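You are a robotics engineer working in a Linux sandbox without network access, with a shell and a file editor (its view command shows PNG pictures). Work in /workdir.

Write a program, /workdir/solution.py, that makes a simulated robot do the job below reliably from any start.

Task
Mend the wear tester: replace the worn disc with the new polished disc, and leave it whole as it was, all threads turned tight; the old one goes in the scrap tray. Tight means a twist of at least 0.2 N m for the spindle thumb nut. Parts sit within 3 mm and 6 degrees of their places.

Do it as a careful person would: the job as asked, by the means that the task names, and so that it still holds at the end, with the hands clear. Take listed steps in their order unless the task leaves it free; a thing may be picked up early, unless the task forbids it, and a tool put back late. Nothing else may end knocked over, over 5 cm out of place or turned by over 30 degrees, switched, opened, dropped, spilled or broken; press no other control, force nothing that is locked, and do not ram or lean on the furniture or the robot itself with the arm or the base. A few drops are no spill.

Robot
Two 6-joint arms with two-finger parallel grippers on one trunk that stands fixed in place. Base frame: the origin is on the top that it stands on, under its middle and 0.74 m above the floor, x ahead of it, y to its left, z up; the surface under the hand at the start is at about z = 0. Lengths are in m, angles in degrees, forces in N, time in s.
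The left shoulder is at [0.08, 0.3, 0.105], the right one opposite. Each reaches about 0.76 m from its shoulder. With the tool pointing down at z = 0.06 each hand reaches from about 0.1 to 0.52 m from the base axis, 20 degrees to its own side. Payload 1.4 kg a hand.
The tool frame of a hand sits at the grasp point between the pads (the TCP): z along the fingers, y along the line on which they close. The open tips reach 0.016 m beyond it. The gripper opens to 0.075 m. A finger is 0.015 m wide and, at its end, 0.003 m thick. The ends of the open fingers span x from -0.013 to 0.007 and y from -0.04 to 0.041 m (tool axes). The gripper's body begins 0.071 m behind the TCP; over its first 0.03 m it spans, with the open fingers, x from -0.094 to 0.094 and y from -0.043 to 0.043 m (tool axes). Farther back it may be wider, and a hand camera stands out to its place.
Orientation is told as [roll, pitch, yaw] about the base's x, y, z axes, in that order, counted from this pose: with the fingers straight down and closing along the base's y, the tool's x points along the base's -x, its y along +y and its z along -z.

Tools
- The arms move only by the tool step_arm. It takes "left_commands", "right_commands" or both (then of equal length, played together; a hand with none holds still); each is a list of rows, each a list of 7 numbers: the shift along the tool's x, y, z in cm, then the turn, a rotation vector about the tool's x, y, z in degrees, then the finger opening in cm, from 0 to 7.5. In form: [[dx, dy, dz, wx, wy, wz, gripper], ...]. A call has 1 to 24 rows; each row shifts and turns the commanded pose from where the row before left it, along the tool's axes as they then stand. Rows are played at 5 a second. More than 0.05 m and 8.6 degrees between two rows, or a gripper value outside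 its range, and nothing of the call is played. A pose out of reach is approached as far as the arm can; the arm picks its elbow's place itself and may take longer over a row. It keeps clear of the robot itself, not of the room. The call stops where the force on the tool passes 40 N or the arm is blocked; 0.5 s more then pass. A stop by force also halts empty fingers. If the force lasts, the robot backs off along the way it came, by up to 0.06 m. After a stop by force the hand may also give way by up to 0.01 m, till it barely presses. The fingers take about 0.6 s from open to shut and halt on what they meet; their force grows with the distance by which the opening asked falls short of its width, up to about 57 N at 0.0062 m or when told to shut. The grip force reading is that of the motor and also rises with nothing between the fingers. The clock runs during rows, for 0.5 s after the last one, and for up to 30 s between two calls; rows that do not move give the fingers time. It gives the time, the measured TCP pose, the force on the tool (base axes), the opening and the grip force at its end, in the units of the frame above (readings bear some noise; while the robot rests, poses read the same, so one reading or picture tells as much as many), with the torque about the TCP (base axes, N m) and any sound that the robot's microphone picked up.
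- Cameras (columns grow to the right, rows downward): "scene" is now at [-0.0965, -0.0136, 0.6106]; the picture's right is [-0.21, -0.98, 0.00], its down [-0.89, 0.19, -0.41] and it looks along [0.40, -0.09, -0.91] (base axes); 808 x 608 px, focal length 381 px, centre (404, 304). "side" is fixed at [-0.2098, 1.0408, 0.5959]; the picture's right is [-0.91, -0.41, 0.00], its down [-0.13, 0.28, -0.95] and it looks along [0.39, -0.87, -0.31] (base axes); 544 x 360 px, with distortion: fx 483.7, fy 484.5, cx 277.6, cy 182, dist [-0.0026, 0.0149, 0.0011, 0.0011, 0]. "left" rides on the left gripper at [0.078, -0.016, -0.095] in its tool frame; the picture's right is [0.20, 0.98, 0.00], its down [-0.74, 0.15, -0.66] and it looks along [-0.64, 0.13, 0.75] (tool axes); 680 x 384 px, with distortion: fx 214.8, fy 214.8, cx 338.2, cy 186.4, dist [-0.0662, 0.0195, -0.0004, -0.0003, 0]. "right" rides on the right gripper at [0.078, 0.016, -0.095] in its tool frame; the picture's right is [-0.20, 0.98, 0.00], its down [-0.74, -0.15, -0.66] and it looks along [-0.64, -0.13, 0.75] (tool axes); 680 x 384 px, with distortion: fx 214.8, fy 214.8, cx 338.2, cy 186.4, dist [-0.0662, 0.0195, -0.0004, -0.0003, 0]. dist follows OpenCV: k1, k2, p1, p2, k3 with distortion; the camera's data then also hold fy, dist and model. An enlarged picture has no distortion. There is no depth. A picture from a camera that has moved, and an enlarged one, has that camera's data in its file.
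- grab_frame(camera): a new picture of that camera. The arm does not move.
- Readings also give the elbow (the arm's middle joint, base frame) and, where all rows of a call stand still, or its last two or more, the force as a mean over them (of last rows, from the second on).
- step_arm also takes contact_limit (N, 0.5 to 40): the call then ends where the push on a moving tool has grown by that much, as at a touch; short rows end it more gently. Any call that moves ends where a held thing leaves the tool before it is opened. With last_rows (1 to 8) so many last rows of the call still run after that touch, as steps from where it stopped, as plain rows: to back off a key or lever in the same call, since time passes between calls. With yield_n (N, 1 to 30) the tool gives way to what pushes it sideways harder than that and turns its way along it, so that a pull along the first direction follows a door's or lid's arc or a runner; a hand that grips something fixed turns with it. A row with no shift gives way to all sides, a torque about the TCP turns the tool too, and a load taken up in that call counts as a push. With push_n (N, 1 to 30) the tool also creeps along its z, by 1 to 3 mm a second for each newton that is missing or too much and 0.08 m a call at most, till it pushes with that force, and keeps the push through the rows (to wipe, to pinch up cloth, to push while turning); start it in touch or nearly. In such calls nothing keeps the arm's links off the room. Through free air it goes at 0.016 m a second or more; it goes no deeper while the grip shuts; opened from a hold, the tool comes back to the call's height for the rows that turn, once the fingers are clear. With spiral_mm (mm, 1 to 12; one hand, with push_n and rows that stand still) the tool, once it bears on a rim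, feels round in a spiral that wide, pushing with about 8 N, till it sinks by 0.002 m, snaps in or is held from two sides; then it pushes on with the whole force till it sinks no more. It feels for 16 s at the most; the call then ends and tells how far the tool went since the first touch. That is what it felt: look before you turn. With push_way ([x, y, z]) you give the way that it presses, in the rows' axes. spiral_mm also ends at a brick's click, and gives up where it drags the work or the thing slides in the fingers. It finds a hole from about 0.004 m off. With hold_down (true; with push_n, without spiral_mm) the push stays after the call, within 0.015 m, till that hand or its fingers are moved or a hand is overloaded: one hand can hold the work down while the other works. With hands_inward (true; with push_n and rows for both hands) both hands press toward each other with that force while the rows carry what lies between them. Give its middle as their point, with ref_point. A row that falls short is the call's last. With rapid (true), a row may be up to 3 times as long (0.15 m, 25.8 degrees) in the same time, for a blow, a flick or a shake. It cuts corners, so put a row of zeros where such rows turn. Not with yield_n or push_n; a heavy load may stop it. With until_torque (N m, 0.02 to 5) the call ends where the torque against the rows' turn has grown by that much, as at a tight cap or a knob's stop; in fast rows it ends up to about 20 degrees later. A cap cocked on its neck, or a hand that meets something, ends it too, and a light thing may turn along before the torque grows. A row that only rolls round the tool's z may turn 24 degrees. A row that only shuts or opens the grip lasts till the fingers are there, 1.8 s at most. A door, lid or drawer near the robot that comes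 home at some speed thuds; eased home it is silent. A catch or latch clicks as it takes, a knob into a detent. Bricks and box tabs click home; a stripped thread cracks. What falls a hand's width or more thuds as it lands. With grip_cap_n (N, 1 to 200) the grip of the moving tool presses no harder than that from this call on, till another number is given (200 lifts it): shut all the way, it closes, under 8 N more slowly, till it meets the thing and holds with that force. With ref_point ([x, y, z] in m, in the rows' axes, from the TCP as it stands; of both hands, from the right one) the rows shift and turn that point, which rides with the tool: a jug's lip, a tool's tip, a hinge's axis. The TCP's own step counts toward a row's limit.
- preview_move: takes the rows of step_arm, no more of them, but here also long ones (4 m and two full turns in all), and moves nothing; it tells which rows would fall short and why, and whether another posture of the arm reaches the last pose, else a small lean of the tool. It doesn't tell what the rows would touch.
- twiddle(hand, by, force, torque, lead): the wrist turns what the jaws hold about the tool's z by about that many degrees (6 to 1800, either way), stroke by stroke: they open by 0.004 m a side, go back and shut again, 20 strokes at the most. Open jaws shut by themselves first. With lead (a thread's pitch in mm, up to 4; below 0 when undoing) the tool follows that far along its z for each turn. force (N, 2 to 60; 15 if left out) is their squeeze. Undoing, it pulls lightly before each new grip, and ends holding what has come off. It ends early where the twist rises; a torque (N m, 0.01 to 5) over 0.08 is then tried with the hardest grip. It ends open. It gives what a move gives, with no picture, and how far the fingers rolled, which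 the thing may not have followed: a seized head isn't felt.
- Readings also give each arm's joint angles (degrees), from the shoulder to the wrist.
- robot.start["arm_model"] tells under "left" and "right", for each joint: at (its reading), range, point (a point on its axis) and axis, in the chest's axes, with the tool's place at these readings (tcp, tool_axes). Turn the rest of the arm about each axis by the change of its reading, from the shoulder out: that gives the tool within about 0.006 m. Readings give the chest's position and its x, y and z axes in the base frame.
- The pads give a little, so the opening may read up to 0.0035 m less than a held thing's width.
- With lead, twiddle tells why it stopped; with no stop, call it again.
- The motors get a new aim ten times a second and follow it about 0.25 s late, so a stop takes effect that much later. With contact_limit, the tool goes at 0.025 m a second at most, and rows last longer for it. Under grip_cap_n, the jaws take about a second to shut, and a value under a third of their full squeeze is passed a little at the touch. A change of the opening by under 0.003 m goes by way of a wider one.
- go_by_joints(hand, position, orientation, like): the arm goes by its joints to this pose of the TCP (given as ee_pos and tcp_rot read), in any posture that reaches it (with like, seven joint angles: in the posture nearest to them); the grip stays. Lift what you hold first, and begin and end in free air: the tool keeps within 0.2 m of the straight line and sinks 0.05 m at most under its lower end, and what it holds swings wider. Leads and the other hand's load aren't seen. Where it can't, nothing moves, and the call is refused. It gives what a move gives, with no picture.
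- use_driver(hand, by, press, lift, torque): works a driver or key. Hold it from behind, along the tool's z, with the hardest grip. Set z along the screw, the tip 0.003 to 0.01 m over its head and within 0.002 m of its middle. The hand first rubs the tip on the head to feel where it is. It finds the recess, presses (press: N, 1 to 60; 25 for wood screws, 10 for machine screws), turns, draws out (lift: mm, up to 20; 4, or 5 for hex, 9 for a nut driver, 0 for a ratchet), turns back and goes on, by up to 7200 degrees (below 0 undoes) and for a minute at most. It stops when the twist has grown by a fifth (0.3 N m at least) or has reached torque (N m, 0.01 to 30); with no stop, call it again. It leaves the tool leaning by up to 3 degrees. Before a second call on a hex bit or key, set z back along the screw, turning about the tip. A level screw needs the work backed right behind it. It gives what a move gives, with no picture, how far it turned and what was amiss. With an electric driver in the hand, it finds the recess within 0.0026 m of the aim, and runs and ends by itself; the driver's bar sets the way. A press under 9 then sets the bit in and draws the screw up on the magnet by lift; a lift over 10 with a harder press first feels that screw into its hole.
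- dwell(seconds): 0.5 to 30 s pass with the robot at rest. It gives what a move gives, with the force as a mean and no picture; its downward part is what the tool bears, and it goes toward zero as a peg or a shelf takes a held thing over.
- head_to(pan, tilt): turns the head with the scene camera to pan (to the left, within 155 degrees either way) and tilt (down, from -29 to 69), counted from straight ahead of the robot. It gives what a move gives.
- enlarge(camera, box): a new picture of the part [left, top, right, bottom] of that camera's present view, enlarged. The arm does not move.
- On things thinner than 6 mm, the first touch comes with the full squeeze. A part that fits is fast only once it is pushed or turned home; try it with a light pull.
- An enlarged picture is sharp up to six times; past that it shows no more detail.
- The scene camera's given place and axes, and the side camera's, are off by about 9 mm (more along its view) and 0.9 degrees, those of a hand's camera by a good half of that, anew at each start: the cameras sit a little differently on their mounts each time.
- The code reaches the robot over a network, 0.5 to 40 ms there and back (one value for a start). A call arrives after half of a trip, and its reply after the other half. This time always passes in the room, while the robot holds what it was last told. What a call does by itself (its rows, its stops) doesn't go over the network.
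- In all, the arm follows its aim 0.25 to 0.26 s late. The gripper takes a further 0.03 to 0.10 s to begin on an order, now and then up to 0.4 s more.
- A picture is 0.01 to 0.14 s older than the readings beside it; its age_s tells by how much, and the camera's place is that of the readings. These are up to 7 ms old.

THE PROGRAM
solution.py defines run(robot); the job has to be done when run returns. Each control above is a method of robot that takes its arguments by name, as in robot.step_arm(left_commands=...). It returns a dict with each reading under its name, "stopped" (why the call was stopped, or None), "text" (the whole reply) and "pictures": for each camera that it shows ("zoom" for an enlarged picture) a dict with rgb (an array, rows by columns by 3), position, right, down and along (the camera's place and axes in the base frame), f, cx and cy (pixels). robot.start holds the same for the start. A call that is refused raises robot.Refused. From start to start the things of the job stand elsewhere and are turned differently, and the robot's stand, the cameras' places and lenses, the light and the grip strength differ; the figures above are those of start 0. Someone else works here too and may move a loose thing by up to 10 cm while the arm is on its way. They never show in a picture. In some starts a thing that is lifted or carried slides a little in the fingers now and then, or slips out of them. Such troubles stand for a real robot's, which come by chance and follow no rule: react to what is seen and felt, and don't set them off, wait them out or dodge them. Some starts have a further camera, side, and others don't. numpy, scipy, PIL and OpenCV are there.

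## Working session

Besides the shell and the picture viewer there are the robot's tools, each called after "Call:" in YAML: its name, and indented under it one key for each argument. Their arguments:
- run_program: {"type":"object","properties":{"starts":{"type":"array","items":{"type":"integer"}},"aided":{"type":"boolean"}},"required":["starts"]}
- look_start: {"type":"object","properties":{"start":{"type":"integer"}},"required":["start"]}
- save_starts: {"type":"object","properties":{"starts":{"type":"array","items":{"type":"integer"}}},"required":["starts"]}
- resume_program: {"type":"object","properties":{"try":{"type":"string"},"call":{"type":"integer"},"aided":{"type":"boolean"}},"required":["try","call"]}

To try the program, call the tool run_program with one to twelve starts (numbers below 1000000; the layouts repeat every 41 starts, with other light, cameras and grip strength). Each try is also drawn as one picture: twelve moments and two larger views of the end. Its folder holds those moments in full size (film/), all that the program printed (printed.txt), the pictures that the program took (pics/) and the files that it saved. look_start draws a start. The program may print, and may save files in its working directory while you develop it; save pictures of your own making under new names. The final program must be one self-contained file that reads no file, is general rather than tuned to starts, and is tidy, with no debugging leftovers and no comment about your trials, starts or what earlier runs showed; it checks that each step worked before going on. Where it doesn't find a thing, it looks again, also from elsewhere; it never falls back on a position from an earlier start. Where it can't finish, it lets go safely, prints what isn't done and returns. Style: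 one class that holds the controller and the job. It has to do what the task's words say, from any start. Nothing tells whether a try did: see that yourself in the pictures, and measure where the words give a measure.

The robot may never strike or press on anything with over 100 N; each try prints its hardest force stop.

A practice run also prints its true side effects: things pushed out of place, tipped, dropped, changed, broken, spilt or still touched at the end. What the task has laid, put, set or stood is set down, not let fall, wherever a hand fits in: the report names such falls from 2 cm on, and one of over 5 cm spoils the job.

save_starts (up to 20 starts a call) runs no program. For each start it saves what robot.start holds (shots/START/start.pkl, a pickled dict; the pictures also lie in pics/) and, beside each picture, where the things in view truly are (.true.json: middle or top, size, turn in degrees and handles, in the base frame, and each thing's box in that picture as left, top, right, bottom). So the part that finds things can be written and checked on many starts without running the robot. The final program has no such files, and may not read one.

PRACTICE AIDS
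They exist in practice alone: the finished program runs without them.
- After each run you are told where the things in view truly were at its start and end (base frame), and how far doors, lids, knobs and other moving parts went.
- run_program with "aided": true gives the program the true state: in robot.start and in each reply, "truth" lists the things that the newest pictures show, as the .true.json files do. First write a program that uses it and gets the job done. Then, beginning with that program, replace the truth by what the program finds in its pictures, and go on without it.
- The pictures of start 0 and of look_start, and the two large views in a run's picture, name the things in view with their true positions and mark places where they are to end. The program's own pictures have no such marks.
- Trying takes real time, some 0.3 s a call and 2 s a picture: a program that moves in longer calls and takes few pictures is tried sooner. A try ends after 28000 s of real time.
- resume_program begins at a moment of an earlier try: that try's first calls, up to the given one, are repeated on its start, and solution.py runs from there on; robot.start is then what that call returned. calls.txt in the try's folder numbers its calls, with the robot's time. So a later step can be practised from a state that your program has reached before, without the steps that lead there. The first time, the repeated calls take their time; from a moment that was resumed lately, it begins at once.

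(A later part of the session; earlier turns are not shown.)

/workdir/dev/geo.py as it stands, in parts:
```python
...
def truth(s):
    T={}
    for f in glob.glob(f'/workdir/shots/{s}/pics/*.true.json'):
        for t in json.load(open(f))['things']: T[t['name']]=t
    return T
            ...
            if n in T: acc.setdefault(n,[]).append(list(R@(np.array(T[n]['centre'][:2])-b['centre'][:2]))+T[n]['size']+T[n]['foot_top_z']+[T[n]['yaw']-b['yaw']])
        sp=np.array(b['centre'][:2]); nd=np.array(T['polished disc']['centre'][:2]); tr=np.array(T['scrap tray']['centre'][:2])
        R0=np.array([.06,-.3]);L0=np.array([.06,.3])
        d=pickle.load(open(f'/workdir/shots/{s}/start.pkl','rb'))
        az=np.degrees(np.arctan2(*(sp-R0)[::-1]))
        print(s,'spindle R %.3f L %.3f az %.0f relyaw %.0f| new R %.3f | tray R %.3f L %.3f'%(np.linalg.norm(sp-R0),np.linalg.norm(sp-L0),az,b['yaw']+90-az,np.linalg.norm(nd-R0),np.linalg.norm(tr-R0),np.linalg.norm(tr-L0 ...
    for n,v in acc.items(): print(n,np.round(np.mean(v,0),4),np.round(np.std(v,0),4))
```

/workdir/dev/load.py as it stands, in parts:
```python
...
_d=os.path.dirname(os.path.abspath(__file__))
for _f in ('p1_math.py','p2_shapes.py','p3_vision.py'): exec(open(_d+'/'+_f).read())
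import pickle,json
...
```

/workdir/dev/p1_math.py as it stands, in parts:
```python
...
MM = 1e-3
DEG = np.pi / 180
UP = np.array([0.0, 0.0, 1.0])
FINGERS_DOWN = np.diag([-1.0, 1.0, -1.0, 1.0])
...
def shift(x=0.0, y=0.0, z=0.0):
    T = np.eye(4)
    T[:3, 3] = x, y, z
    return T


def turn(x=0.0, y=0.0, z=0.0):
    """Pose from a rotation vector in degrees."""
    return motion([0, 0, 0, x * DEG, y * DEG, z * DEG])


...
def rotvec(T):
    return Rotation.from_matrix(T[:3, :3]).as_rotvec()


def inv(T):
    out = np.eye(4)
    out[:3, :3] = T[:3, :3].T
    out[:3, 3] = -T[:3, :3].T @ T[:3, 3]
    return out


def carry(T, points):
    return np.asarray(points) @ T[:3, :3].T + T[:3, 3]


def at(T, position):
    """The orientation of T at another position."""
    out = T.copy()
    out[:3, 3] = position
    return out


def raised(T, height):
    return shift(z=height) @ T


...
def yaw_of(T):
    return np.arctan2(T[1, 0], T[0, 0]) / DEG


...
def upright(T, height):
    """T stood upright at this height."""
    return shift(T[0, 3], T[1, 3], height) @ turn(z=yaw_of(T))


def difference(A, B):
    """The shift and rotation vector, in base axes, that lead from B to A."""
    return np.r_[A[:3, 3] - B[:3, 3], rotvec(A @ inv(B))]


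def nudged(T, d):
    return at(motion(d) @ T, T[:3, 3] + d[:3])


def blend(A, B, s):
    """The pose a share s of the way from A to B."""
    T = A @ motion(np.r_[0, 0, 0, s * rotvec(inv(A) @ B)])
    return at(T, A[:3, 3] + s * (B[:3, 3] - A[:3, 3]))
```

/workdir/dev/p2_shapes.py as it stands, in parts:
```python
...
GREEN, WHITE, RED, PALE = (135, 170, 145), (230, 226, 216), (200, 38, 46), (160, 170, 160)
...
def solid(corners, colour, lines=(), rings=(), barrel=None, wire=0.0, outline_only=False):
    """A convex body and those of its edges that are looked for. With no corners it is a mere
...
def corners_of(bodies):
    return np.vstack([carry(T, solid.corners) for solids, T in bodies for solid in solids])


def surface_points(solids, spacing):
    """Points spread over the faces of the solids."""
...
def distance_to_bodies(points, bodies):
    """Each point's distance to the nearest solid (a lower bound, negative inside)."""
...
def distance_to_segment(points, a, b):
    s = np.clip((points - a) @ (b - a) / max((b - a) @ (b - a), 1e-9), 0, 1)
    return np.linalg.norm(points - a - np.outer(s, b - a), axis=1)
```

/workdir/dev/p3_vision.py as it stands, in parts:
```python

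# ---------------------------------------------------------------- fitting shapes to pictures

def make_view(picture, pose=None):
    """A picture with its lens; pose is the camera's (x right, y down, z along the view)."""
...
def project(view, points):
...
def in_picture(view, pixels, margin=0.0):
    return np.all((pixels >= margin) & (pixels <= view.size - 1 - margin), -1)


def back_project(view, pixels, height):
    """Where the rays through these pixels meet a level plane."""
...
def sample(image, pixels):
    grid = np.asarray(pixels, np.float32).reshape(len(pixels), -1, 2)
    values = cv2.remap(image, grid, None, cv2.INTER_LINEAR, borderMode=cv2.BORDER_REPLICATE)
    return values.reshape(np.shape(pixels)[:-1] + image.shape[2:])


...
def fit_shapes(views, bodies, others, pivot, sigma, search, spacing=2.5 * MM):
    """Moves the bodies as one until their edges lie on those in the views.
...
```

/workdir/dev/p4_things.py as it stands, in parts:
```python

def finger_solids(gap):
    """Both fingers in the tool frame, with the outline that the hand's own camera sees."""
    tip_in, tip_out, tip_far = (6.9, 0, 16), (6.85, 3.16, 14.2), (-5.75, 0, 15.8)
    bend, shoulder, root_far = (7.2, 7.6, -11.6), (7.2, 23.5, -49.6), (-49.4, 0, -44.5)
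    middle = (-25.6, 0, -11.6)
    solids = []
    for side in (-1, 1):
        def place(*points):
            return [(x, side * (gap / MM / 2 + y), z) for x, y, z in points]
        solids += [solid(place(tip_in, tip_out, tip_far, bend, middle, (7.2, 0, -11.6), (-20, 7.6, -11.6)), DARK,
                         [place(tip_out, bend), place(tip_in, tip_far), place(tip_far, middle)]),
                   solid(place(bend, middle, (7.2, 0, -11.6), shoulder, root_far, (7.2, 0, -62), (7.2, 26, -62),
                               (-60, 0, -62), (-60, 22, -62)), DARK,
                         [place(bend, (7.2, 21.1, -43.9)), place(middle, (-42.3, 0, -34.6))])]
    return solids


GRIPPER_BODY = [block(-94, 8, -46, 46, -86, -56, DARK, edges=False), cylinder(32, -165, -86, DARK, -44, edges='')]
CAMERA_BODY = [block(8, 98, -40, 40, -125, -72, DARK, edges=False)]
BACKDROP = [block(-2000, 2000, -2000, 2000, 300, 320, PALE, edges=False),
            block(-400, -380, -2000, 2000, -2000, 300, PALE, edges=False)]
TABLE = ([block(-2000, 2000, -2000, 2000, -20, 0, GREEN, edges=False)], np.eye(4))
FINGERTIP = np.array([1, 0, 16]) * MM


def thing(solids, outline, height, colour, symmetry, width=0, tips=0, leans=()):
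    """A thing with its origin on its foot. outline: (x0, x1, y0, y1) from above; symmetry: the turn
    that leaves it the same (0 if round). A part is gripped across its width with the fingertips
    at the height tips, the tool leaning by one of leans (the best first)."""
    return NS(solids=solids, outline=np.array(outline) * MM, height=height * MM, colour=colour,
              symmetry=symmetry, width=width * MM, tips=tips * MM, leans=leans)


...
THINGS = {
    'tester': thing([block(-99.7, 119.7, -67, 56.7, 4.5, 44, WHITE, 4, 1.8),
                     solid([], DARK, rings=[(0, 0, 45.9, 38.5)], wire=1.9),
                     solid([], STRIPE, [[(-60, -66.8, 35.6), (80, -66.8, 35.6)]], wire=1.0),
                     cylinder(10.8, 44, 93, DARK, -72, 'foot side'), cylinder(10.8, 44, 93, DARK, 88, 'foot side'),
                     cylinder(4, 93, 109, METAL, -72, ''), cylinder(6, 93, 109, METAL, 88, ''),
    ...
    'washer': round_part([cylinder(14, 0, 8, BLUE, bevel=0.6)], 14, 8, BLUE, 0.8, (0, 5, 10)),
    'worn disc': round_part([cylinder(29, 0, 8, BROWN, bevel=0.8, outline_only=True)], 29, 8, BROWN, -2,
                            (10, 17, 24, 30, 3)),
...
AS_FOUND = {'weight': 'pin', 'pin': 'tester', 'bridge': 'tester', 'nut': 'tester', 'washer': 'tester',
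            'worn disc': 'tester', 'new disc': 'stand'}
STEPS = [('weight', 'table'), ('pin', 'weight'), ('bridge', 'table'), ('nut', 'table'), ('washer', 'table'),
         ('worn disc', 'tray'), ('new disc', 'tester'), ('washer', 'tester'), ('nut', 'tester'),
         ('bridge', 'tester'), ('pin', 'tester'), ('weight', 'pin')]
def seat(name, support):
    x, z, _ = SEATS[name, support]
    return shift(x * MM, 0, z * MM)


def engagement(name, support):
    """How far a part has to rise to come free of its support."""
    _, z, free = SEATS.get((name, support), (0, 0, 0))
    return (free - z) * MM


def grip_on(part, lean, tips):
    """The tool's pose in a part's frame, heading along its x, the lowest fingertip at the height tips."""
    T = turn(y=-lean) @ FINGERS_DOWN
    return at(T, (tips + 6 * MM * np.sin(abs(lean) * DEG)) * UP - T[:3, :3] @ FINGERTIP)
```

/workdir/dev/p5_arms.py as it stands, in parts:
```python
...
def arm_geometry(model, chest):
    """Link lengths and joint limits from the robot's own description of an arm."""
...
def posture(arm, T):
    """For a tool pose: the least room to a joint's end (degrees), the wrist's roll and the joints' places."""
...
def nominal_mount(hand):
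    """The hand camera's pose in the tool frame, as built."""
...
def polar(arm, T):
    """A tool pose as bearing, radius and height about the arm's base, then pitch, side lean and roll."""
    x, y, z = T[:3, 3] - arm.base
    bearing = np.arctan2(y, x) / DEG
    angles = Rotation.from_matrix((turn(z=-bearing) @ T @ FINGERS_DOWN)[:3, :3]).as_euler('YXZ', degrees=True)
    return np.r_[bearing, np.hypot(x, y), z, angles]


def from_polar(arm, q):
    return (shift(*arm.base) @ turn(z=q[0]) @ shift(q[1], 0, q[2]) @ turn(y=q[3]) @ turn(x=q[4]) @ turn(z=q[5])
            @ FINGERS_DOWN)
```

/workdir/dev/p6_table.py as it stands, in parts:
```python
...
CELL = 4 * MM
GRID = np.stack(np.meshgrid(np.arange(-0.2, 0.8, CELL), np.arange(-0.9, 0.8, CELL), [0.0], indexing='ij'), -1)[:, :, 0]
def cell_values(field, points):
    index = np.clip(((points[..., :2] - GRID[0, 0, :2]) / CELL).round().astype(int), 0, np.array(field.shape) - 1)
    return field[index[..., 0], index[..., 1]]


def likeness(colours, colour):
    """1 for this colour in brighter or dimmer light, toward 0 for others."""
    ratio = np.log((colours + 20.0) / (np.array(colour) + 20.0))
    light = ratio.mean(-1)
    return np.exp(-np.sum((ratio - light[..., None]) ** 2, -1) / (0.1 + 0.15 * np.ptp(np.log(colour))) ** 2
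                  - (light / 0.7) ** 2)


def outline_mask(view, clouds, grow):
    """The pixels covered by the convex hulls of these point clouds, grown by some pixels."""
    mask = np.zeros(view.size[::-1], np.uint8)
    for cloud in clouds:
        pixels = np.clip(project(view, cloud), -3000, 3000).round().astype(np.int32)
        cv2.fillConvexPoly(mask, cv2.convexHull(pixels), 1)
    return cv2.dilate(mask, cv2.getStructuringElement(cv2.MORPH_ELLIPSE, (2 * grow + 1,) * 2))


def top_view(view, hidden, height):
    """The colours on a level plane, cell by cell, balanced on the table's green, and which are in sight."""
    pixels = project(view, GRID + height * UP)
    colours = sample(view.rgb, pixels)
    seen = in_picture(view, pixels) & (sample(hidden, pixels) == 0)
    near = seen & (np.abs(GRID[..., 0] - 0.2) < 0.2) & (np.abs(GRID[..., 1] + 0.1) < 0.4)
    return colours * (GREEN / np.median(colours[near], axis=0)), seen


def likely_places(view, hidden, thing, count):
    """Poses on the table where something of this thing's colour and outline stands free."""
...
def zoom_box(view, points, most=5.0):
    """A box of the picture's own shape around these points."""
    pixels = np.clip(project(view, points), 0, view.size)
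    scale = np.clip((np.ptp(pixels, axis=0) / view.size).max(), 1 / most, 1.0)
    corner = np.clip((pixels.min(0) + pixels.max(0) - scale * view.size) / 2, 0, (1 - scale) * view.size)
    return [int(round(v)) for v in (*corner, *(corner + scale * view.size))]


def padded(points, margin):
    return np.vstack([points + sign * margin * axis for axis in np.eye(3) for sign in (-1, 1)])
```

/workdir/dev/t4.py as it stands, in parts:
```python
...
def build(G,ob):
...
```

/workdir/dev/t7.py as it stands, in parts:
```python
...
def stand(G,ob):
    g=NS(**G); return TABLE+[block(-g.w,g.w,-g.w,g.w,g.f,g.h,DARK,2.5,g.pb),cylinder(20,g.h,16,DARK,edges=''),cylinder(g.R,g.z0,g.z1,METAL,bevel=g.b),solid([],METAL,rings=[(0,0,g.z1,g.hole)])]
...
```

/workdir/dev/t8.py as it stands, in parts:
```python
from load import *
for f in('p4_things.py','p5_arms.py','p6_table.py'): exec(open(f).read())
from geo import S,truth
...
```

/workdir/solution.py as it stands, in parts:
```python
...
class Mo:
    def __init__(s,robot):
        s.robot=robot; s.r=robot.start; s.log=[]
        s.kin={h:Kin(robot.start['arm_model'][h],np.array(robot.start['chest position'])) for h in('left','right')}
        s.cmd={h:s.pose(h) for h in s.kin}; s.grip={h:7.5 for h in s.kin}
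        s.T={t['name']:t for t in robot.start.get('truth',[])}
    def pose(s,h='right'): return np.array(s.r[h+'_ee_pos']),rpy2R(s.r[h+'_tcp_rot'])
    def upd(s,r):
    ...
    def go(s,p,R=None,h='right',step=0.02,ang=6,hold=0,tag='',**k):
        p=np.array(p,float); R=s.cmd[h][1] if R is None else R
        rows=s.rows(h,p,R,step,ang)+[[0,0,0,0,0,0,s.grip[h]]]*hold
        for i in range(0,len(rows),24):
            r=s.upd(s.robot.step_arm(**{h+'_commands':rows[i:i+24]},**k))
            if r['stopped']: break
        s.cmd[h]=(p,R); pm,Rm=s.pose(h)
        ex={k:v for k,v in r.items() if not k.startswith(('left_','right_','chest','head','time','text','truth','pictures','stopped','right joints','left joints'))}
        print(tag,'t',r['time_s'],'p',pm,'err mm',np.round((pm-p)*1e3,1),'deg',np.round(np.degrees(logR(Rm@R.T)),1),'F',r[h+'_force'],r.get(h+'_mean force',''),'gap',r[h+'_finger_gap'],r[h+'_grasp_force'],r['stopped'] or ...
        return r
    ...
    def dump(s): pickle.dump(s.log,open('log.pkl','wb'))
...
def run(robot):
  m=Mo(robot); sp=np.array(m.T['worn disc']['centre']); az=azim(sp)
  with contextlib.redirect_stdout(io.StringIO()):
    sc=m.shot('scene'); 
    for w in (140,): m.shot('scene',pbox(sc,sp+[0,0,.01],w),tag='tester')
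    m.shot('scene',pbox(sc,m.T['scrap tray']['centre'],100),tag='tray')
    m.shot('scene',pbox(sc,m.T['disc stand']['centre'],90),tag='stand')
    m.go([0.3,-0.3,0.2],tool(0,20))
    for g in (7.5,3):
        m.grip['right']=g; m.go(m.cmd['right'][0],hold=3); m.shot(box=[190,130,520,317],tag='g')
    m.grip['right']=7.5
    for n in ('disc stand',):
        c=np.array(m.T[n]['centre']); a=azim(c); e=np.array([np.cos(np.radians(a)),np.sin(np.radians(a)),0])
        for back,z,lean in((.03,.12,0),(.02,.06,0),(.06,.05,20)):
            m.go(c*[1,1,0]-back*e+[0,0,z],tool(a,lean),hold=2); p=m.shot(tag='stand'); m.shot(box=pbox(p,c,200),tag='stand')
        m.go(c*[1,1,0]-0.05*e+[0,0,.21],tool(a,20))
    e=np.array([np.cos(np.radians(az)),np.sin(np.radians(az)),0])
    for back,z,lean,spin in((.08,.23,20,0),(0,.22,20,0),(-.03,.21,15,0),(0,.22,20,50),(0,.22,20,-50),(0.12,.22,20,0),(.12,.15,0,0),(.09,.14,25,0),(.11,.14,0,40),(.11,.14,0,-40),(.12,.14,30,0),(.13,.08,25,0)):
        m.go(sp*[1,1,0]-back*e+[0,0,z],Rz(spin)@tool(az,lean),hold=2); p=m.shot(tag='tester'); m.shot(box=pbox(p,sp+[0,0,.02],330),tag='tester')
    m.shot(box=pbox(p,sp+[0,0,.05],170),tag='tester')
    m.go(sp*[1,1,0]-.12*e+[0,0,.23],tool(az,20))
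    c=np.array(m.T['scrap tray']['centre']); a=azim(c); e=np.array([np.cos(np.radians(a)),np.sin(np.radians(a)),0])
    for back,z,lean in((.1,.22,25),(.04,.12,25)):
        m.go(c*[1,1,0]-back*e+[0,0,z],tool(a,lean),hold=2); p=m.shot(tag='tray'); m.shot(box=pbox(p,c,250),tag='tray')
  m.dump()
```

View /workdir/dev/m.png

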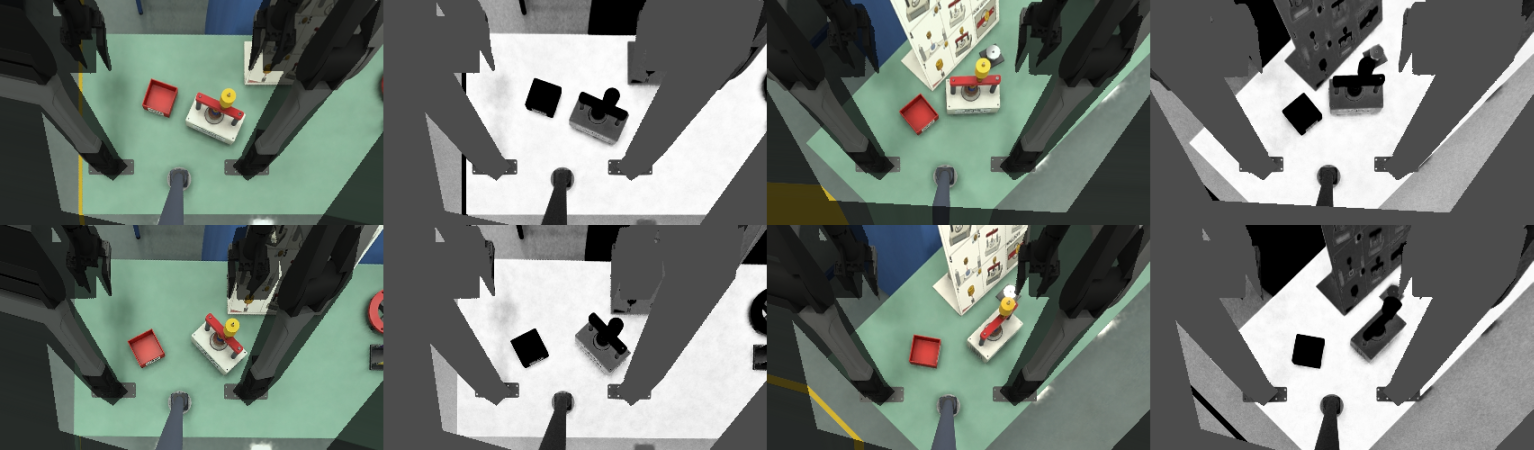

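```bash
cd /workdir/dev; python3 - <<'E'
s=open('p6_table.py').read()
a=s.index('def likeness'); b=s.index('def outline_mask')
s=s[:a]+'''def likeness(colours, colour):
    """1 for this colour in brighter or dimmer light, toward 0 for others."""
    ratio = np.log((colours + 20.0) / (np.array(colour) + 20.0))
    light = ratio.mean(-1)
    tolerance = 0.085 if colour == GREEN else 0.13 + 0.15 * np.ptp(np.log(colour))
    return np.exp(-np.sum((ratio - light[..., None]) ** 2, -1) / tolerance ** 2 - (light / 0.7) ** 2)


'''+s[b:]
open('p6_table.py','w').write(s)
E
cat > p7_job.py <<'E'


# ---------------------------------------------------------------- the job

class WearTesterRepair:
    """Strips the tester, swaps its disc and builds it up again.

    Poses are kept in the base frame as the scene camera sees it. Each hand's readings are corrected
    by what its own camera shows. A step that goes wrong raises RuntimeError and is tried again.
    """

    def __init__(self, robot):
        self.robot = robot
        self.right, self.left = self.hands = [self.make_hand(name) for name in ('right', 'left')]
        self.scene_error = np.eye(4)
        self.places = {name: (support, seat(name, support)) for name, support in AS_FOUND.items()}
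        self.table = np.zeros(GRID.shape[:2])
        self.stray = np.ones(GRID.shape[:2])
        self.note(robot.start)
        for hand in self.hands:
            hand.aim = hand.read
            hand.home = hand.read

    def make_hand(self, name):
        start = self.robot.start
        return NS(name=name, arm=arm_geometry(start['arm_model'][name], np.array(start['chest position'])),
                  mount=nominal_mount(name), calibrated=False, offset=np.zeros(3), skew=np.eye(4),
                  trim=np.zeros(6), opening=WIDE_OPEN, holds=None)

    # ------------------------------------------------------------ readings and moves

    def note(self, reply):
        for hand in self.hands:
            if hand.name + '_ee_pos' in reply:
                hand.read = shift(*reply[hand.name + '_ee_pos'])
                hand.read[:3, :3] = Rotation.from_euler('xyz', reply[hand.name + '_tcp_rot'], degrees=True).as_matrix()
                hand.read = hand.read @ FINGERS_DOWN
                hand.gap = reply[hand.name + '_finger_gap']
        return reply

    def skew_at(self, hand, T):
        plane = turn(z=polar(hand.arm, T)[0])
        return plane @ hand.skew @ inv(plane)

    def pose(self, hand):
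        """Where the tool truly is."""
        return at(self.skew_at(hand, hand.read) @ hand.read, hand.read[:3, 3] + hand.offset)

    def as_read(self, hand, T):
        """What the readings say when the tool truly is at T."""
        T = at(T, T[:3, 3] - hand.offset)
        return at(inv(self.skew_at(hand, T)) @ T, T[:3, 3])

    def learn_pose(self, hand, T):
        plane = turn(z=polar(hand.arm, hand.read)[0])
        hand.offset = T[:3, 3] - hand.read[:3, 3]
        hand.skew = at(inv(plane) @ T @ inv(hand.read) @ plane, 0)

    def play(self, hand, rows, **options):
        """Plays rows; after a stop the robot's aim is where the tool stands."""
        for first in range(0, len(rows), 24):
            reply = self.note(self.robot.step_arm(**{hand.name + '_commands': rows[first:first + 24]}, **options))
            if reply['stopped'] or any('out of reach' in key for key in reply):
                hand.aim, hand.trim = hand.read, np.zeros(6)
                return False
        return True

    def drive(self, hand, goals, pace=8 * MM, rest=1, **options):
        """Moves through the goal poses by at most pace a row; tells whether the move ran to its end."""
        rows = []
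        for goal in goals:
            goal = nudged(self.as_read(hand, goal), hand.trim)
            d = difference(goal, hand.aim)
            count = int(max(np.linalg.norm(d[:3]) / pace, np.linalg.norm(d[3:]) / min(pace * 6, 7 * DEG))) + 1
            poses = [blend(hand.aim, goal, k / count) for k in range(count + 1)]
            for A, B in zip(poses, poses[1:]):
                step = inv(A) @ B
                rows.append([*step[:3, 3] * 100, *rotvec(step) / DEG, hand.opening * 100])
            hand.aim = goal
        rows += [[0] * 6 + [hand.opening * 100]] * rest
        ended = self.play(hand, [[float(v) for v in row] for row in rows], **options)
        self.check_hold(hand)
        return ended

    def move(self, hand, goals, pace=8 * MM):
        if not self.drive(hand, goals, pace):
            raise RuntimeError(f'the {hand.name} arm was stopped on its way')

    def descend(self, hand, goal, tolerance=0.8 * MM, tries=4):
        """Comes down on the goal and takes up the joints' lag, in hops if need be."""
        hop = [raised(goal, 12 * MM)]
        self.move(hand, [blend(self.pose(hand), goal, 0.6)])
        hand.trim = difference(hand.aim, hand.read)
        for attempt in range(tries):
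            self.move(hand, hop * (attempt > 1) + [goal], 5 * MM)
            miss = difference(goal, self.pose(hand))
            if np.linalg.norm(miss * (1, 1, 0.7, 0.06, 0.06, 0.06)) < tolerance or attempt == tries - 1:
                return miss
            hand.trim = hand.trim + np.clip(miss, -1 * LAG_STEP, LAG_STEP)

    def set_fingers(self, hand, opening):
        hand.opening = min(opening, WIDE_OPEN)
        self.drive(hand, [], rest=3)

    def relax(self, hand):
        """Takes back whatever the arm presses with."""
        hand.trim = np.zeros(6)
        self.drive(hand, [self.pose(hand)])

    def check_hold(self, hand):
        if hand.holds and hand.gap < THINGS[hand.holds].width - 6 * MM:
            name, hand.holds = hand.holds, None
            self.places[name] = ('lost', self.where(name))
            raise RuntimeError(f'the {name} slipped out of the fingers')

    # ------------------------------------------------------------ what is where

    def root(self, name):
        """The thing that stands on the table and bears this one (or a hand, or 'lost')."""
        support = self.places.get(name, ('lost',))[0]
        return name if support == 'table' else self.root(support) if support in THINGS else support

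    def where(self, name):
        support, local = self.places[name]
        if support in THINGS:
            return self.where(support) @ local
        holder = [hand for hand in self.hands if hand.name == support]
        return self.pose(holder[0]) @ local if holder else local

    def bodies(self, root):
        return [(THINGS[name].solids, self.where(name)) for name in self.places if self.root(name) == root]

    def standing(self, but=None):
        """All bodies on the table, but those of one root."""
        return [body for name, (support, _) in self.places.items() if support == 'table' and name != but
                for body in self.bodies(name)]

    def gripper(self, hand):
        return finger_solids(hand.gap) + GRIPPER_BODY, self.pose(hand)

    def links(self, hand, read):
        """The arm as segments with their radii."""
        joints = [hand.arm.base, *posture(hand.arm, read).joints]
        return list(zip(joints, joints[1:], (0.05, 0.055, 0.05, 0.045)))

    # ------------------------------------------------------------ looking

    def picture(self, camera, box=None):
        if box is None:
            return self.robot.grab_frame(camera=camera)['pictures'][camera]
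        return self.robot.enlarge(camera=camera, box=box)['pictures']['zoom']

    def scene_view(self, box=None):
        view = make_view(self.picture('scene', box))
        view.pose = self.scene_error @ view.pose
        return view

    def hand_view(self, hand, points=None):
        """A picture by the hand's camera, enlarged on these points."""
        lens = make_view(self.robot.start['pictures'][hand.name], self.pose(hand) @ hand.mount)
        return make_view(self.picture(hand.name, None if points is None else zoom_box(lens, points)), lens.pose)

    def fit(self, view, bodies, others, pivot, sigma, search, spacing=2.5 * MM):
        return fit_shapes([view], bodies, others, pivot, np.array(sigma), search, spacing)

    def calibrate(self, hand):
        """Finds how the camera sits on the hand from the outline of the open fingers."""
        fingers = self.gripper(hand)
        outline = np.vstack([line for solid in fingers[0] for line in solid.lines])
        view = self.hand_view(hand, padded(carry(fingers[1], outline), 8 * MM))
        found = self.fit(view, [(fingers[0] + BACKDROP, fingers[1])], [], fingers[1], [0.004] * 3 + [0.006] * 3,
                         0.012, 1.5 * MM)
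        if found.share > 0.6:
            hand.mount = inv(fingers[1]) @ inv(found.motion) @ fingers[1] @ hand.mount
            hand.calibrated = True

    def hidden(self, view, but=None):
        """Pixels of a view where the robot or a known thing hides the table."""
        clouds = [corners_of([([solid], T)]) for solids, T in self.standing(but) for solid in solids if len(solid.corners)]
        clouds = [padded(cloud, 12 * MM) for cloud in clouds]
        for hand in self.hands:
            solids, T = self.gripper(hand)
            clouds += [padded(corners_of([([solid], T)]), 5 * MM) for solid in solids]
            if np.linalg.norm(view.pose[:3, 3] - T[:3, 3]) > 0.15:
                clouds += [padded(np.array([a, b]), 1.2 * radius) for a, b, radius in self.links(hand, hand.read)]
                clouds += [corners_of([(CAMERA_BODY, T)] + self.bodies(hand.name))]
        return outline_mask(view, clouds)

    def survey(self):
        """Notes where the table is bare and where things other than the job's stand."""
        view = self.scene_view()
        colours, seen = top_view(view, self.hidden(view), 0.0)
        bare = cv2.medianBlur(likeness(colours, GREEN).astype(np.float32), 3) > 0.3
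        self.table[seen] = np.where(bare, 1, -1)[seen]
        self.map_strays()
        return view

    def map_strays(self):
        stray = cv2.morphologyEx((self.table < 0).astype(np.uint8), cv2.MORPH_OPEN, np.ones((5, 5))) > 0
        self.stray = (distance_transform_edt(~stray) - distance_transform_edt(stray)) * CELL

    def spot(self, name, hand=None):
        """Looks for a thing anywhere on the table, with the scene camera or a hand's."""
        wide = self.hand_view(hand) if hand else self.scene_view()
        others = self.standing(name) + [self.gripper(each) for each in self.hands]
        self.places[name] = ('table', np.eye(4))
        shape = [(solids, T) for solids, T in self.bodies(name)]
        best = NS(merit=0.0)
        for T in likely_places(wide, self.hidden(wide, name), THINGS[name], 4):
            bodies = [(solids, T @ local) for solids, local in shape]
            found = self.fit(wide, bodies + [TABLE], others, T, [0.02, 0.02, 0.008, 0.01, 0.01, 0.12], 0.02)
            if found.merit > best.merit:
                best = NS(merit=found.merit, pose=found.motion @ T)
        if best.merit:
            bodies = [(solids, best.pose @ local) for solids, local in shape]
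            points = padded(corners_of(bodies), 0.025)
            view = self.hand_view(hand, points) if hand else self.scene_view(zoom_box(wide, points))
            found = self.fit(view, bodies + [TABLE], others, best.pose, [0.01] * 3 + [0.02, 0.02, 0.05], 0.01)
            if found.share > 0.55 and found.count > 25:
                T = found.motion @ best.pose
                if name == 'tester' and not hand:
                    self.scene_error = upright(T, 0) @ inv(T) @ self.scene_error
                else:
                    T = at(T, back_project(view, project(view, T[:3, 3]), 0.0)[0])
                self.places[name] = ('table', upright(T, 0))
                self.table[sample(self.hidden(wide), project(wide, GRID)) > sample(self.hidden(wide, name), project(wide, GRID))] = 0
                self.map_strays()
                return True
        del self.places[name]
        return False

    def find(self, name):
        """Looks for a thing; where it doesn't show, with the arms elsewhere and by the right hand's camera."""
        if self.spot(name):
            return
        for bearing in (60, 0, -50, 30):
            self.look_out(self.right, bearing)
            self.survey()
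            if self.spot(name) or self.spot(name, self.right):
                return
        raise RuntimeError(f'the {name} is nowhere to be seen')

    def look_out(self, hand, bearing):
        self.travel(hand, from_polar(hand.arm, [bearing, 0.2, 0.21, -20, 0, 0]))

    def look_at(self, hand, name, rough=False):
        """Corrects the hand's pose, and the place of a thing on the table, by the hand's camera."""
        root = self.root(name)
        bodies, T = self.bodies(root), self.where(root)
        view = self.hand_view(hand, padded(corners_of(bodies), 0.03 if rough else 0.008))
        others = self.standing(root) + [self.gripper(hand)] + self.bodies(hand.name)
        large = root in ('tester', 'stand', 'tray', 'bridge')
        tilt = 0.05 if rough and large else 0.015
        sigma = [0.01 if rough else 0.003] * 3 + [tilt, tilt, 0.06 if rough else 0.02]
        pivot = raised(T, THINGS[root].height)
        found = self.fit(view, bodies + [TABLE], others, pivot, sigma, 0.028 if rough else 0.006,
                         2.5 * MM if large else 1.2 * MM)
        if found.share < 0.5 or found.count < 25:
            return False
        seen = found.motion @ T
        if root != 'tester':
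            centre = found.motion @ pivot
            T = upright(at(seen if THINGS[root].symmetry else T, centre[:3, 3]), T[2, 3])
            seen = at(found.motion @ T, seen[:3, 3]) if not THINGS[root].symmetry else seen
            self.places[root] = ('table', T)
        self.learn_pose(hand, T @ inv(seen) @ self.pose(hand))
        return True

    def look_at_load(self, hand):
        """Corrects how the held part sits in the fingers."""
        name = hand.holds
        bodies, T = self.bodies(hand.name), self.where(name)
        view = self.hand_view(hand, padded(corners_of(bodies), 0.008))
        pivot = self.pose(hand)
        found = self.fit(view, bodies, self.standing() + [self.gripper(hand), TABLE], pivot,
                         [0.002, 0.0007, 0.002, 0.01, 0.04, 0.01], 0.005, 1.2 * MM)
        if found.share > 0.45 and found.count > 20:
            self.places[name] = (hand.name, inv(pivot) @ found.motion @ T)

    # ------------------------------------------------------------ planning

    def room(self, hand, T):
        return posture(hand.arm, self.as_read(hand, T)).room

    def reachable(self, hand, T):
        """T, leaning outward as far as it takes to be within reach."""
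        q = polar(hand.arm, T)
        choices = (from_polar(hand.arm, q - (0, 0, 0, lean, 0, 0)) for lean in np.arange(0, 45, 1.5))
        return next((choice for choice in choices if self.room(hand, choice) > 3.5), T)

    def clearance(self, hand, T, cloud, bodies):
        """The room between a cloud that rides on the tool and known things or the robot, and stray things."""
        points = carry(T, cloud)
        links = self.links(hand, self.as_read(hand, T))[:2]
        links += [link for other in self.hands if other is not hand for link in self.links(other, other.read)]
        gaps = [distance_to_segment(points, a, b).min() - radius for a, b, radius in links + [POLE]]
        return min(distance_to_bodies(points, bodies).min(), points[:, 2].min(), *gaps), cell_values(self.stray, points).min()

    def obstacles(self, hand, but=None):
        bodies = [(THINGS[name].solids, self.where(name)) for name in self.places
                  if name != but and self.root(name) in THINGS]
        return bodies + [self.gripper(other) for other in self.hands if other is not hand]

    def best_stance(self, hand, name, place, grip, spins, rise):
        """The best of the turns about a part's axis for the tool to work there and rise: (merit, tool pose)."""
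        cloud = hand_cloud(min(THINGS[name].width + 2 * FINGER_ROOM, WIDE_OPEN))
        cloud, bodies = cloud[cloud[:, 2] < -12 * MM], self.obstacles(hand, name)
        best = (-np.inf, None)
        for spin in spins:
            T = place @ turn(z=spin) @ grip
            room = min(self.room(hand, T), self.room(hand, raised(T, rise)))
            merit = 0.3 * min(room, 12) - (polar(hand.arm, T)[5] / 80) ** 2
            if merit + 5 > best[0]:
                known, stray = self.clearance(hand, T, cloud, bodies)
                merit += 0.2 * min(known, 20 * MM) / MM + min(stray, 0.02) / 0.02 - 20 * (room < 1 or known < 3 * MM)
                best = max(best, (merit, T), key=lambda stance: stance[0])
        return best

    def spins(self, name, seated=False):
        symmetry = THINGS[name].symmetry
        return np.arange(0, 360, 10 if symmetry == 0 else symmetry if seated else min(symmetry, 180))

    def plan_grasp(self, name, target, hands):
        """The hand and tool pose that suit both where a part lies and where it is to go."""
        part, support, plans = THINGS[name], self.places[name][0], []
        tips = part.tips if support in ('tester', 'stand', 'pin', 'weight') else max(part.tips, 0.8 * MM)
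        for hand in hands:
            for rank, lean in enumerate(part.leans):
                for flip in (0, 180) if part.symmetry == 360 else (0,):
                    grip = turn(z=flip) @ grip_on(part, lean, tips)
                    merit, T = self.best_stance(hand, name, self.where(name), grip,
                                                [0] if part.symmetry == 360 else self.spins(name),
                                                engagement(name, support) + 0.008)
                    if target != 'table':
                        merit = min(merit, self.best_stance(hand, name, self.where(target) @ seat(name, target), grip,
                                                            self.spins(name, True), engagement(name, target) + 0.008)[0])
                    plans.append((merit - 0.15 * rank - 0.5 * (hand is self.left), hand, T))
        return max(plans, key=lambda plan: plan[0])

    def parking(self, hand, name, grip):
        """A tool pose that sets the held part down on bare table, clear of everything."""
        part = THINGS[name]
        taken = (self.table < 1) | (distance_to_bodies((GRID + 0.005 * UP).reshape(-1, 3), self.standing())
                                    .reshape(self.table.shape) < 0.005)
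        free = distance_transform_edt(~taken) * CELL
        spine = np.outer(np.linspace(-1, 1, 7), (part.outline[1] - part.outline[3], 0, 0))
        heading = yaw_of(grip @ FINGERS_DOWN)
        spots = []
        for bearing in np.arange(-110, 111, 5):
            for radius in np.arange(0.19, 0.39, 0.015):
                for roll in (0, -30, 30, -60, 60) if part.symmetry == 360 else (0,):
                    place = shift(*hand.arm.base) @ turn(z=bearing) @ shift(radius) @ turn(z=roll - heading)
                    margin = cell_values(free, carry(place, spine)).min() - part.outline[3]
                    far = np.linalg.norm(place[:2, 3] - self.where('tester')[:2, 3])
                    spots.append((min(margin, 0.055) / 0.012 - far / 0.25 - abs(radius - 0.27) / 0.15 - abs(roll) / 150,
                                  margin, place))
        spots = sorted((spot for spot in spots if spot[1] > 0.012), key=lambda spot: -spot[0])[:25]
        stances = [(merit + stance[0], stance[1]) for merit, _, place in spots for stance in
                   [self.best_stance(hand, name, place, grip, [0] if part.symmetry else (0, -30, 30), 0.03)]]
        if not stances:
            raise RuntimeError(f'there is no free place for the {name}')
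        return max(stances, key=lambda stance: stance[0])[1]

    def travel(self, hand, goal):
        """Goes to a pose in free air by the lowest and shortest way that is clear."""
        cloud = hand_cloud(round(max(hand.gap, hand.opening), 2))
        if hand.holds:
            cloud = np.vstack([cloud, carry(self.places[hand.holds][1], surface_points(THINGS[hand.holds].solids, 0.012))])
        bodies = self.obstacles(hand)
        start, end = polar(hand.arm, self.pose(hand)), polar(hand.arm, goal)
        best = (-np.inf, None)
        for inward in (0.0, 0.05, 0.1, 0.16):
            for lift in (0.0, 0.03, 0.06, 0.1, 0.15):
                height = min(max(start[2], end[2]) + lift, max(start[2], end[2], 0.25))
                radius = max(max(start[1], end[1]) - inward, 0.18)
                corners = [start, np.r_[start[:2], height, start[3:]], np.r_[start[0], min(start[1], radius), height, start[3:]],
                           np.r_[end[0], min(end[1], radius), height, end[3:]], np.r_[end[:2], height, end[3:]], end]
                cost = lift / 0.1 + inward / 0.1
                if 12 - cost < best[0]:
                    continue
                path = [self.reachable(hand, from_polar(hand.arm, a + (b - a) * k / n)) for a, b in zip(corners, corners[1:])
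                        for n in [int(np.ceil(np.linalg.norm((b - a) / (6, 0.025, 0.025, 6, 6, 6))))] for k in range(1, n + 1)]
                gaps = np.array([self.clearance(hand, T, cloud, bodies) for T in path or [goal]])
                ends = np.minimum(gaps[0], gaps[-1])
                known, stray = np.minimum(gaps.min(0) - np.minimum(ends, (0.025, 0.015)), 0)
                merit = 12 + known / (2 * MM) + stray / 0.015 - cost
                best = max(best, (merit, path or [goal]), key=lambda way: way[0])
        hand.trim = hand.trim * 0
        self.move(hand, best[1], 0.03)

    # ------------------------------------------------------------ handling parts

    def hover_over(self, hand, name, tool):
        """Brings the tool over a thing and looks at it there; tool is the pose relative to that thing."""
        for _ in range(3):
            before = self.where(name) @ tool
            self.travel(hand, self.reachable(hand, before))
            if self.look_at(hand, name, rough=True):
                return
            self.look_out(hand, polar(hand.arm, before)[0] + (50 if hand is self.right else -50))
            self.find(self.root(name))
        raise RuntimeError(f'the {name} does not show where it should be')

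    def pick(self, hand, name, T):
        part, support = THINGS[name], self.places[name][0]
        grasp = inv(self.where(name)) @ T
        free = max(engagement(name, support), part.height) - carry(grasp, FINGERTIP)[2]
        hand.opening = min(part.width + 2 * FINGER_ROOM, WIDE_OPEN)
        level = self.where(name)
        self.hover_over(hand, name, raised(grasp, free + 0.025))
        goal = lambda: (self.where(name) if part.symmetry else at(level, self.where(name)[:3, 3])) @ grasp
        self.descend(hand, self.reachable(hand, raised(goal(), part.height - carry(grasp, FINGERTIP)[2] + 0.006 if name != 'pin' else 0.022)), 2 * MM, 1)
        self.look_at(hand, name)
        self.descend(hand, goal())
        self.set_fingers(hand, 0.0)
        if abs(hand.gap - part.width + 1.5 * MM) > 3.5 * MM:
            raise RuntimeError(f'the fingers did not close on the {name}')
        if name == 'nut' and support == 'tester':
            self.unscrew(hand)
        grip = inv(self.pose(hand)) @ self.where(name)
        grip = shift(y=-carry(grip, carry(inv(grip), [0, 0, 0]) * UP)[1]) @ grip
        self.places[name], hand.holds = (hand.name, grip), name
        self.move(hand, [raised(self.pose(hand), engagement(name, support) + 0.008)], 5 * MM)
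        self.move(hand, [self.reachable(hand, raised(self.pose(hand), 0.018))])
        self.look_at_load(hand)

    def unscrew(self, hand):
        reply = self.note(self.robot.twiddle(hand=hand.name, by=-1800, force=30, lead=-1.25))
        hand.aim, hand.trim = hand.read, np.zeros(6)

    def screw(self, hand):
        reply = self.note(self.robot.twiddle(hand=hand.name, by=1800, force=30, lead=1.25, torque=0.35))
        hand.aim, hand.trim = hand.read, np.zeros(6)

    def touch_down(self, hand, goal):
        """Lowers the load until it bears on something; gives its height over the goal."""
        self.drive(hand, [raised(goal, -0.012)], 2 * MM, contact_limit=6)
        return self.pose(hand)[2, 3] - goal[2, 3]

    def release(self, hand, support, local):
        name, hand.holds = hand.holds, None
        self.relax(hand)
        self.places[name] = (support, local)
        self.set_fingers(hand, THINGS[name].width + 2 * FINGER_ROOM)
        top = self.where(name)[2, 3] + max(THINGS[name].height, engagement(name, support))
        rise = top + 0.02 - carry(self.pose(hand), FINGERTIP)[2]
        self.move(hand, [self.reachable(hand, raised(self.pose(hand), rise * k / 3)) for k in (1, 2, 3)])

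    def set_down(self, hand):
        name = hand.holds
        self.survey()
        goal = self.parking(hand, name, inv(self.places[name][1]))
        self.travel(hand, raised(goal, 0.04))
        self.descend(hand, raised(goal, 0.012), 3 * MM, 1)
        self.touch_down(hand, goal)
        self.learn_pose(hand, raised(self.pose(hand), -self.where(name)[2, 3]))
        self.release(hand, 'table', upright(self.where(name), 0))

    def put_on(self, hand, target):
        name = hand.holds
        depth = engagement(name, target)
        place = self.where(target) @ seat(name, target)
        T = self.best_stance(hand, name, place, inv(self.places[name][1]), self.spins(name, True), depth + 0.008)[1]
        local = inv(self.where(target)) @ T @ self.places[name][1]
        level = self.where(target)
        goal = lambda: (self.where(target) if THINGS[target].symmetry else at(level, self.where(target)[:3, 3])) @ local @ inv(self.places[name][1])
        self.hover_over(hand, target, inv(self.where(target)) @ raised(goal(), depth + 0.028))
        self.look_at_load(hand)
        self.descend(hand, raised(goal(), depth + 0.012), 2 * MM, 1)
        self.look_at(hand, target)
        self.descend(hand, raised(goal(), depth + 0.002), 0.6 * MM)
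        high = self.touch_down(hand, goal())
        if name == 'nut':
            self.screw(hand)
        elif high > 3 * MM:
            raise RuntimeError(f'the {name} did not go home')
        self.release(hand, target, local)

    def transfer(self, name, target):
        merit, hand, T = self.plan_grasp(name, target, self.hands if name == 'worn disc' else [self.right])
        for other in self.hands:
            if other is not hand and other is self.right:
                self.look_out(other, -20)
            elif other is not hand and np.linalg.norm(other.read[:3, 3] - other.home[:3, 3]) > 0.05:
                self.travel(other, other.home)
        if not hand.calibrated:
            self.calibrate(hand)
        self.pick(hand, name, T)
        if target == 'table':
            self.set_down(hand)
        else:
            self.put_on(hand, target)

    def prepare(self):
        self.survey()
        self.find('tester')
        self.find('tray')
        self.calibrate(self.right)
        self.look_out(self.right, polar(self.right.arm, self.where('tester'))[0])
        self.look_at(self.right, 'tester', rough=True)
        self.survey()
        self.find('stand')

    def run(self):
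        self.prepare()
        for name, target in STEPS:
            self.transfer(name, target)


def run(robot):
    WearTesterRepair(robot).run()
E
python3 - <<'E'
s=open('p4_things.py').read()
s=s.replace('''FINGERTIP = np.array([1, 0, 16]) * MM
''','''POLE = (np.zeros(3), 0.6 * UP, 0.04)
FINGERTIP = np.array([1, 0, 16]) * MM
WIDE_OPEN, FINGER_ROOM = 75 * MM, 10 * MM
LAG_STEP = np.array([4 * MM] * 3 + [2 * DEG] * 3)


@lru_cache
def hand_cloud(gap):
    return np.vstack([surface_points(finger_solids(gap), 8 * MM), surface_points(GRIPPER_BODY + CAMERA_BODY, 0.02)])
''')
s=s.replace("def finger_solids","\n@lru_cache\ndef finger_solids",1)
open('p4_things.py','w').write(s)
s=open('p1_math.py').read()
open('p1_math.py','w').write("from functools import lru_cache\n"+s)
s=open('p6_table.py').read()
a=s.index('def outline_mask'); b=s.index('def top_view')
s=s[:a]+'''def outline_mask(view, clouds):
    """The pixels covered by the convex hulls of these point clouds."""
    mask = np.zeros(view.size[::-1], np.uint8)
    for cloud in clouds:
        cloud = cloud[(cloud - view.pose[:3, 3]) @ view.pose[:3, 2] > 0.01]
        if len(cloud):
            pixels = np.clip(project(view, cloud), -3000, 3000).round().astype(np.int32)
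            cv2.fillConvexPoly(mask, cv2.convexHull(pixels), 1)
    return mask


'''+s[b:]
s=s.replace("seen = in_picture(view, pixels) & (sample(hidden, pixels) == 0)\n    near = seen & (np.abs(GRID[..., 0] - 0.2) < 0.2) & (np.abs(GRID[..., 1] + 0.1) < 0.4)",
"seen = in_picture(view, pixels) & (sample(hidden, pixels) == 0) & ((GRID - view.pose[:3, 3]) @ view.pose[:3, 2] > 0.05)\n    near = seen & (np.abs(GRID[..., 0] - 0.2) < 0.2) & (np.abs(GRID[..., 1] + 0.1) < 0.4)")
open('p6_table.py','w').write(s)
E
cat > hook.py <<'E'


# ================================================================ DEV HOOK (not in the final program)
import pickle as _pk, time as _tm, traceback as _tb, sys as _sys


class _Spy:
    def __init__(s, r): s._r = r; s.n = 0; s.start = r.start; s.Refused = r.Refused; s.truth = {t['name']: t for t in r.start.get('truth', [])}; s.last = r.start; s.t = 0
    def __getattr__(s, k):
        f = getattr(s._r, k)
        def g(**kw):
            rep = f(**kw); s.n += 1
            for t in rep.get('truth', []): s.truth[t['name']] = t
            if 'time_s' in rep: s.t = rep['time_s']
            if 'right_ee_pos' in rep: s.last = rep
            ex = {a: b for a, b in rep.items() if not a.startswith(('left_', 'right_', 'chest', 'head', 'time', 'text', 'truth', 'pictures', 'stopped', 'right joints', 'left joints'))}
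            if k in ('step_arm', 'twiddle', 'dwell') and (rep.get('stopped') or ex or k != 'step_arm'):
                h = kw.get('hand') or ('left' if 'left_commands' in kw else 'right')
                _log(f"  #{s.n} {k} {({a: b for a, b in kw.items() if 'commands' not in a})} STOP {rep.get('stopped')} {ex} F{rep[h + '_force']} M{rep[h + '_ft_torque']} gap {rep[h + '_finger_gap']}")
            return rep
        return g


_lines = []
def _log(t): _lines.append(t)
def _v(d): return '[%s|%s]' % (' '.join('%.1f' % x for x in np.asarray(d[:3]) * 1e3), ' '.join('%.1f' % x for x in np.asarray(d[3:]) / DEG))


class Dev(WearTesterRepair):
    fits = []
    def names(s, bodies):
        out = []
        for solids, T in bodies:
            n = [k for k, t in THINGS.items() if t.solids is solids]
            out.append((n[0] if n else 'TABLE' if solids is TABLE[0] else [h.gap for h in s.hands if solids[0] is finger_solids(h.gap)[0]][0], T))
        return out
    def picture(s, camera, box=None):
        p = super().picture(camera, box); s.picno = (s.robot.n, camera if box is None else 'zoom', camera); return p
    def fit(s, view, bodies, others, pivot, sigma, search, spacing=2.5 * MM):
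        f = super().fit(view, bodies, others, pivot, sigma, search, spacing); who = _sys._getframe(1).f_code.co_name
        b = s.names(bodies)
        s.fits.append(dict(pic=s.picno, who=who, pose=view.pose, bodies=b, others=s.names(others), pivot=pivot, sigma=sigma, search=search, spacing=spacing, motion=f.motion, share=f.share, count=f.count, reads={h.name: h.read for h in s.hands}, truth=dict(s.robot.truth)))
        _log(f'  #{s.picno[0]} fit{len(s.fits) - 1} {who} {[n for n, _ in b if isinstance(n, str)][-2:]} d{_v(f.d)} share {f.share:.2f} n {f.count} merit {f.merit:.2f}')
        return f
    def descend(s, hand, goal, *a, **k):
        n = s.robot.n; m = super().descend(hand, goal, *a, **k)
        _log(f"  #{s.robot.n} descend z {goal[2, 3] * 1e3:.1f} calls {s.robot.n - n} miss{_v(m)} trim{_v(hand.trim)} F{s.robot.last[hand.name + '_force']}"); return m
    def touch_down(s, hand, goal):
        h = super().touch_down(hand, goal); _log(f'  #{s.robot.n} touch high {h * 1e3:.1f} off{_v(difference(s.pose(hand), goal))}'); return h
    def set_fingers(s, hand, o):
        super().set_fingers(hand, o); _log(f"  #{s.robot.n} fingers {o * 1e3:.0f} gap {hand.gap * 1e3:.1f} force {s.robot.last[hand.name + '_grasp_force']} F{s.robot.last[hand.name + '_force']}")
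    def travel(s, hand, goal):
        t = _tm.process_time(); super().travel(hand, goal); _log(f'  #{s.robot.n} travel {hand.name} {np.round(polar(hand.arm, goal) * (1, 1e3, 1e3, 1, 1, 1)).astype(int)} cpu {_tm.process_time() - t:.1f}')
    def plan_grasp(s, *a):
        p = super().plan_grasp(*a); _log(f'  plan merit {p[0]:.1f} {p[1].name} {np.round(polar(p[1].arm, p[2]) * (1, 1e3, 1e3, 1, 1, 1)).astype(int)}'); return p
    def transfer(s, name, target):
        _log(f'== {name} -> {target} #{s.robot.n} t={s.robot.t}')
        _pk.dump({k: v for k, v in vars(s).items() if k != 'robot'}, open(f'state_{s.robot.n}.pkl', 'wb')) if SAVE_STATE else None
        if (name, target) == STOP_AT: raise SystemExit
        return super().transfer(name, target)


SAVE_STATE, STOP_AT = False, None


def run(robot):
    spy = _Spy(robot); job = Dev(spy)
    try: job.run()
    except SystemExit: pass
    except Exception: _log(_tb.format_exc()[-900:]); print(_tb.format_exc()[-300:])
    open('log.txt', 'w').write('\n'.join(_lines) + '\n'); _pk.dump(job.fits, open('fits.pkl', 'wb'))
    print('calls', spy.n, 't', spy.t, 'cpu %.0f' % _tm.process_time())
E
cat > build.sh <<'E'
#!/bin/bash
# build.sh            -> solution.py with the dev hook; build.sh final -> without; extra args: python lines appended
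cd /workdir/dev; cat p1_math.py p2_shapes.py p3_vision.py p4_things.py p5_arms.py p6_table.py p7_job.py > /workdir/dev/prog.py
if [ "$1" = final ]; then cp prog.py ../solution.py; else cat prog.py hook.py > ../solution.py; for l in "$@"; do echo "$l" >> ../solution.py; done; fi
python3 -m py_compile ../solution.py
E
chmod +x build.sh; ./build.sh "STOP_AT=('washer','table')"
cat > tplan.py <<'E'
# offline planning check on the saved starts
import sys,pickle,time
from prog import *
from geo import S,truth
def pv(h,T): return str(np.round(polar(h.arm,T)*(1,1e3,1e3,1,1,1)).astype(int)[[0,1,3,5]]).replace('  ',' ')
for s in ([int(a) for a in sys.argv[1:]] or S):
    d=pickle.load(open(f'/workdir/shots/{s}/start.pkl','rb')); T=truth(s); t0=time.time()
    j=WearTesterRepair(NS(start=d)); j.picture=lambda c,b=None:d['pictures'][c]
    for n,tn in(('tester','worn disc'),('tray','scrap tray'),('stand','disc stand')): j.places[n]=('table',shift(*T[tn]['centre'][:2])@turn(z=T[tn]['yaw']))
    j.survey(); out=f'{s}:'
    for n,t in STEPS:
        j.right.read=from_polar(j.right.arm,[-20,.2,.21,-20,0,0])
        m,h,G=j.plan_grasp(n,t,j.hands if n=='worn disc' else [j.right]); grip=inv(j.where(n))@G; out+=f' {n[:3]}{h.name[0] if n=="worn disc" else ""} {m:.1f}'+(pv(h,G) if m<6.5 else '')
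        if t=='table':
            j.places[n]=(h.name,inv(grip)); P=j.parking(h,n,grip); j.places[n]=('table',P@inv(grip)); out+='P%d,%d'%tuple(polar(h.arm,P)[:2]*(1,1e3))
        else: j.places[n]=(t,seat(n,t))
    print(out,'%.0fs'%(time.time()-t0),flush=True)
E
python3 tplan.py 0 6 9 23 28 29
```

```text
0: wei 8.6P75,260 pin 8.5 bri 8.3P-90,263 nut 8.6P70,370 was 8.5P-70,281 worr 5.6[ 37 256 -10  9] new 6.6 was 8.5 nut 8.5 bri 8.3 pin 8.5 wei 8.6 4s
6: wei 8.6P65,260 pin 8.5 bri 7.0P-90,261 nut 7.8P44,206 was 8.4P-70,279 worr 5.3[ 30 341 -14 33] new -18.3[ 3 118  0 62] was 8.4 nut 7.8 bri 7.0 pin 8.5 wei 8.6 4s
9: wei 8.6P-80,260 pin 8.5 bri 6.9P-105,236 nut 8.6P75,371 was 8.6P-64,371 worl 5.1[-63 439 -10  0] new 7.8 was 8.6 nut 8.6 bri 6.9 pin 8.5 wei 8.6 4s
23: wei 8.6P59,260 pin 8.6 bri 7.6P79,261 nut 6.8P0,251 was 8.4P-75,264 worl 4.8[-51 476 -17 11] new 8.1 was 8.4 nut 6.8 bri 7.6 pin 8.6 wei 8.6 4s
28: wei 8.6P65,260 pin 8.6 bri 7.8P109,189 nut 8.6P80,311 was 8.6P85,385 worr 5.6[ 24 275 -9 -18] new 7.1 was 8.5 nut 8.6 bri 7.6 pin 8.6 wei 8.6 3s
29: wei 8.6P65,260 pin 7.8 bri 8.4P-5,293 nut 8.6P49,341 was 8.6P40,386 worr 5.6[ 25 301 -10  5] new 8.4 was 8.6 nut 8.6 bri 8.4 pin 7.8 wei 8.6 3s
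```

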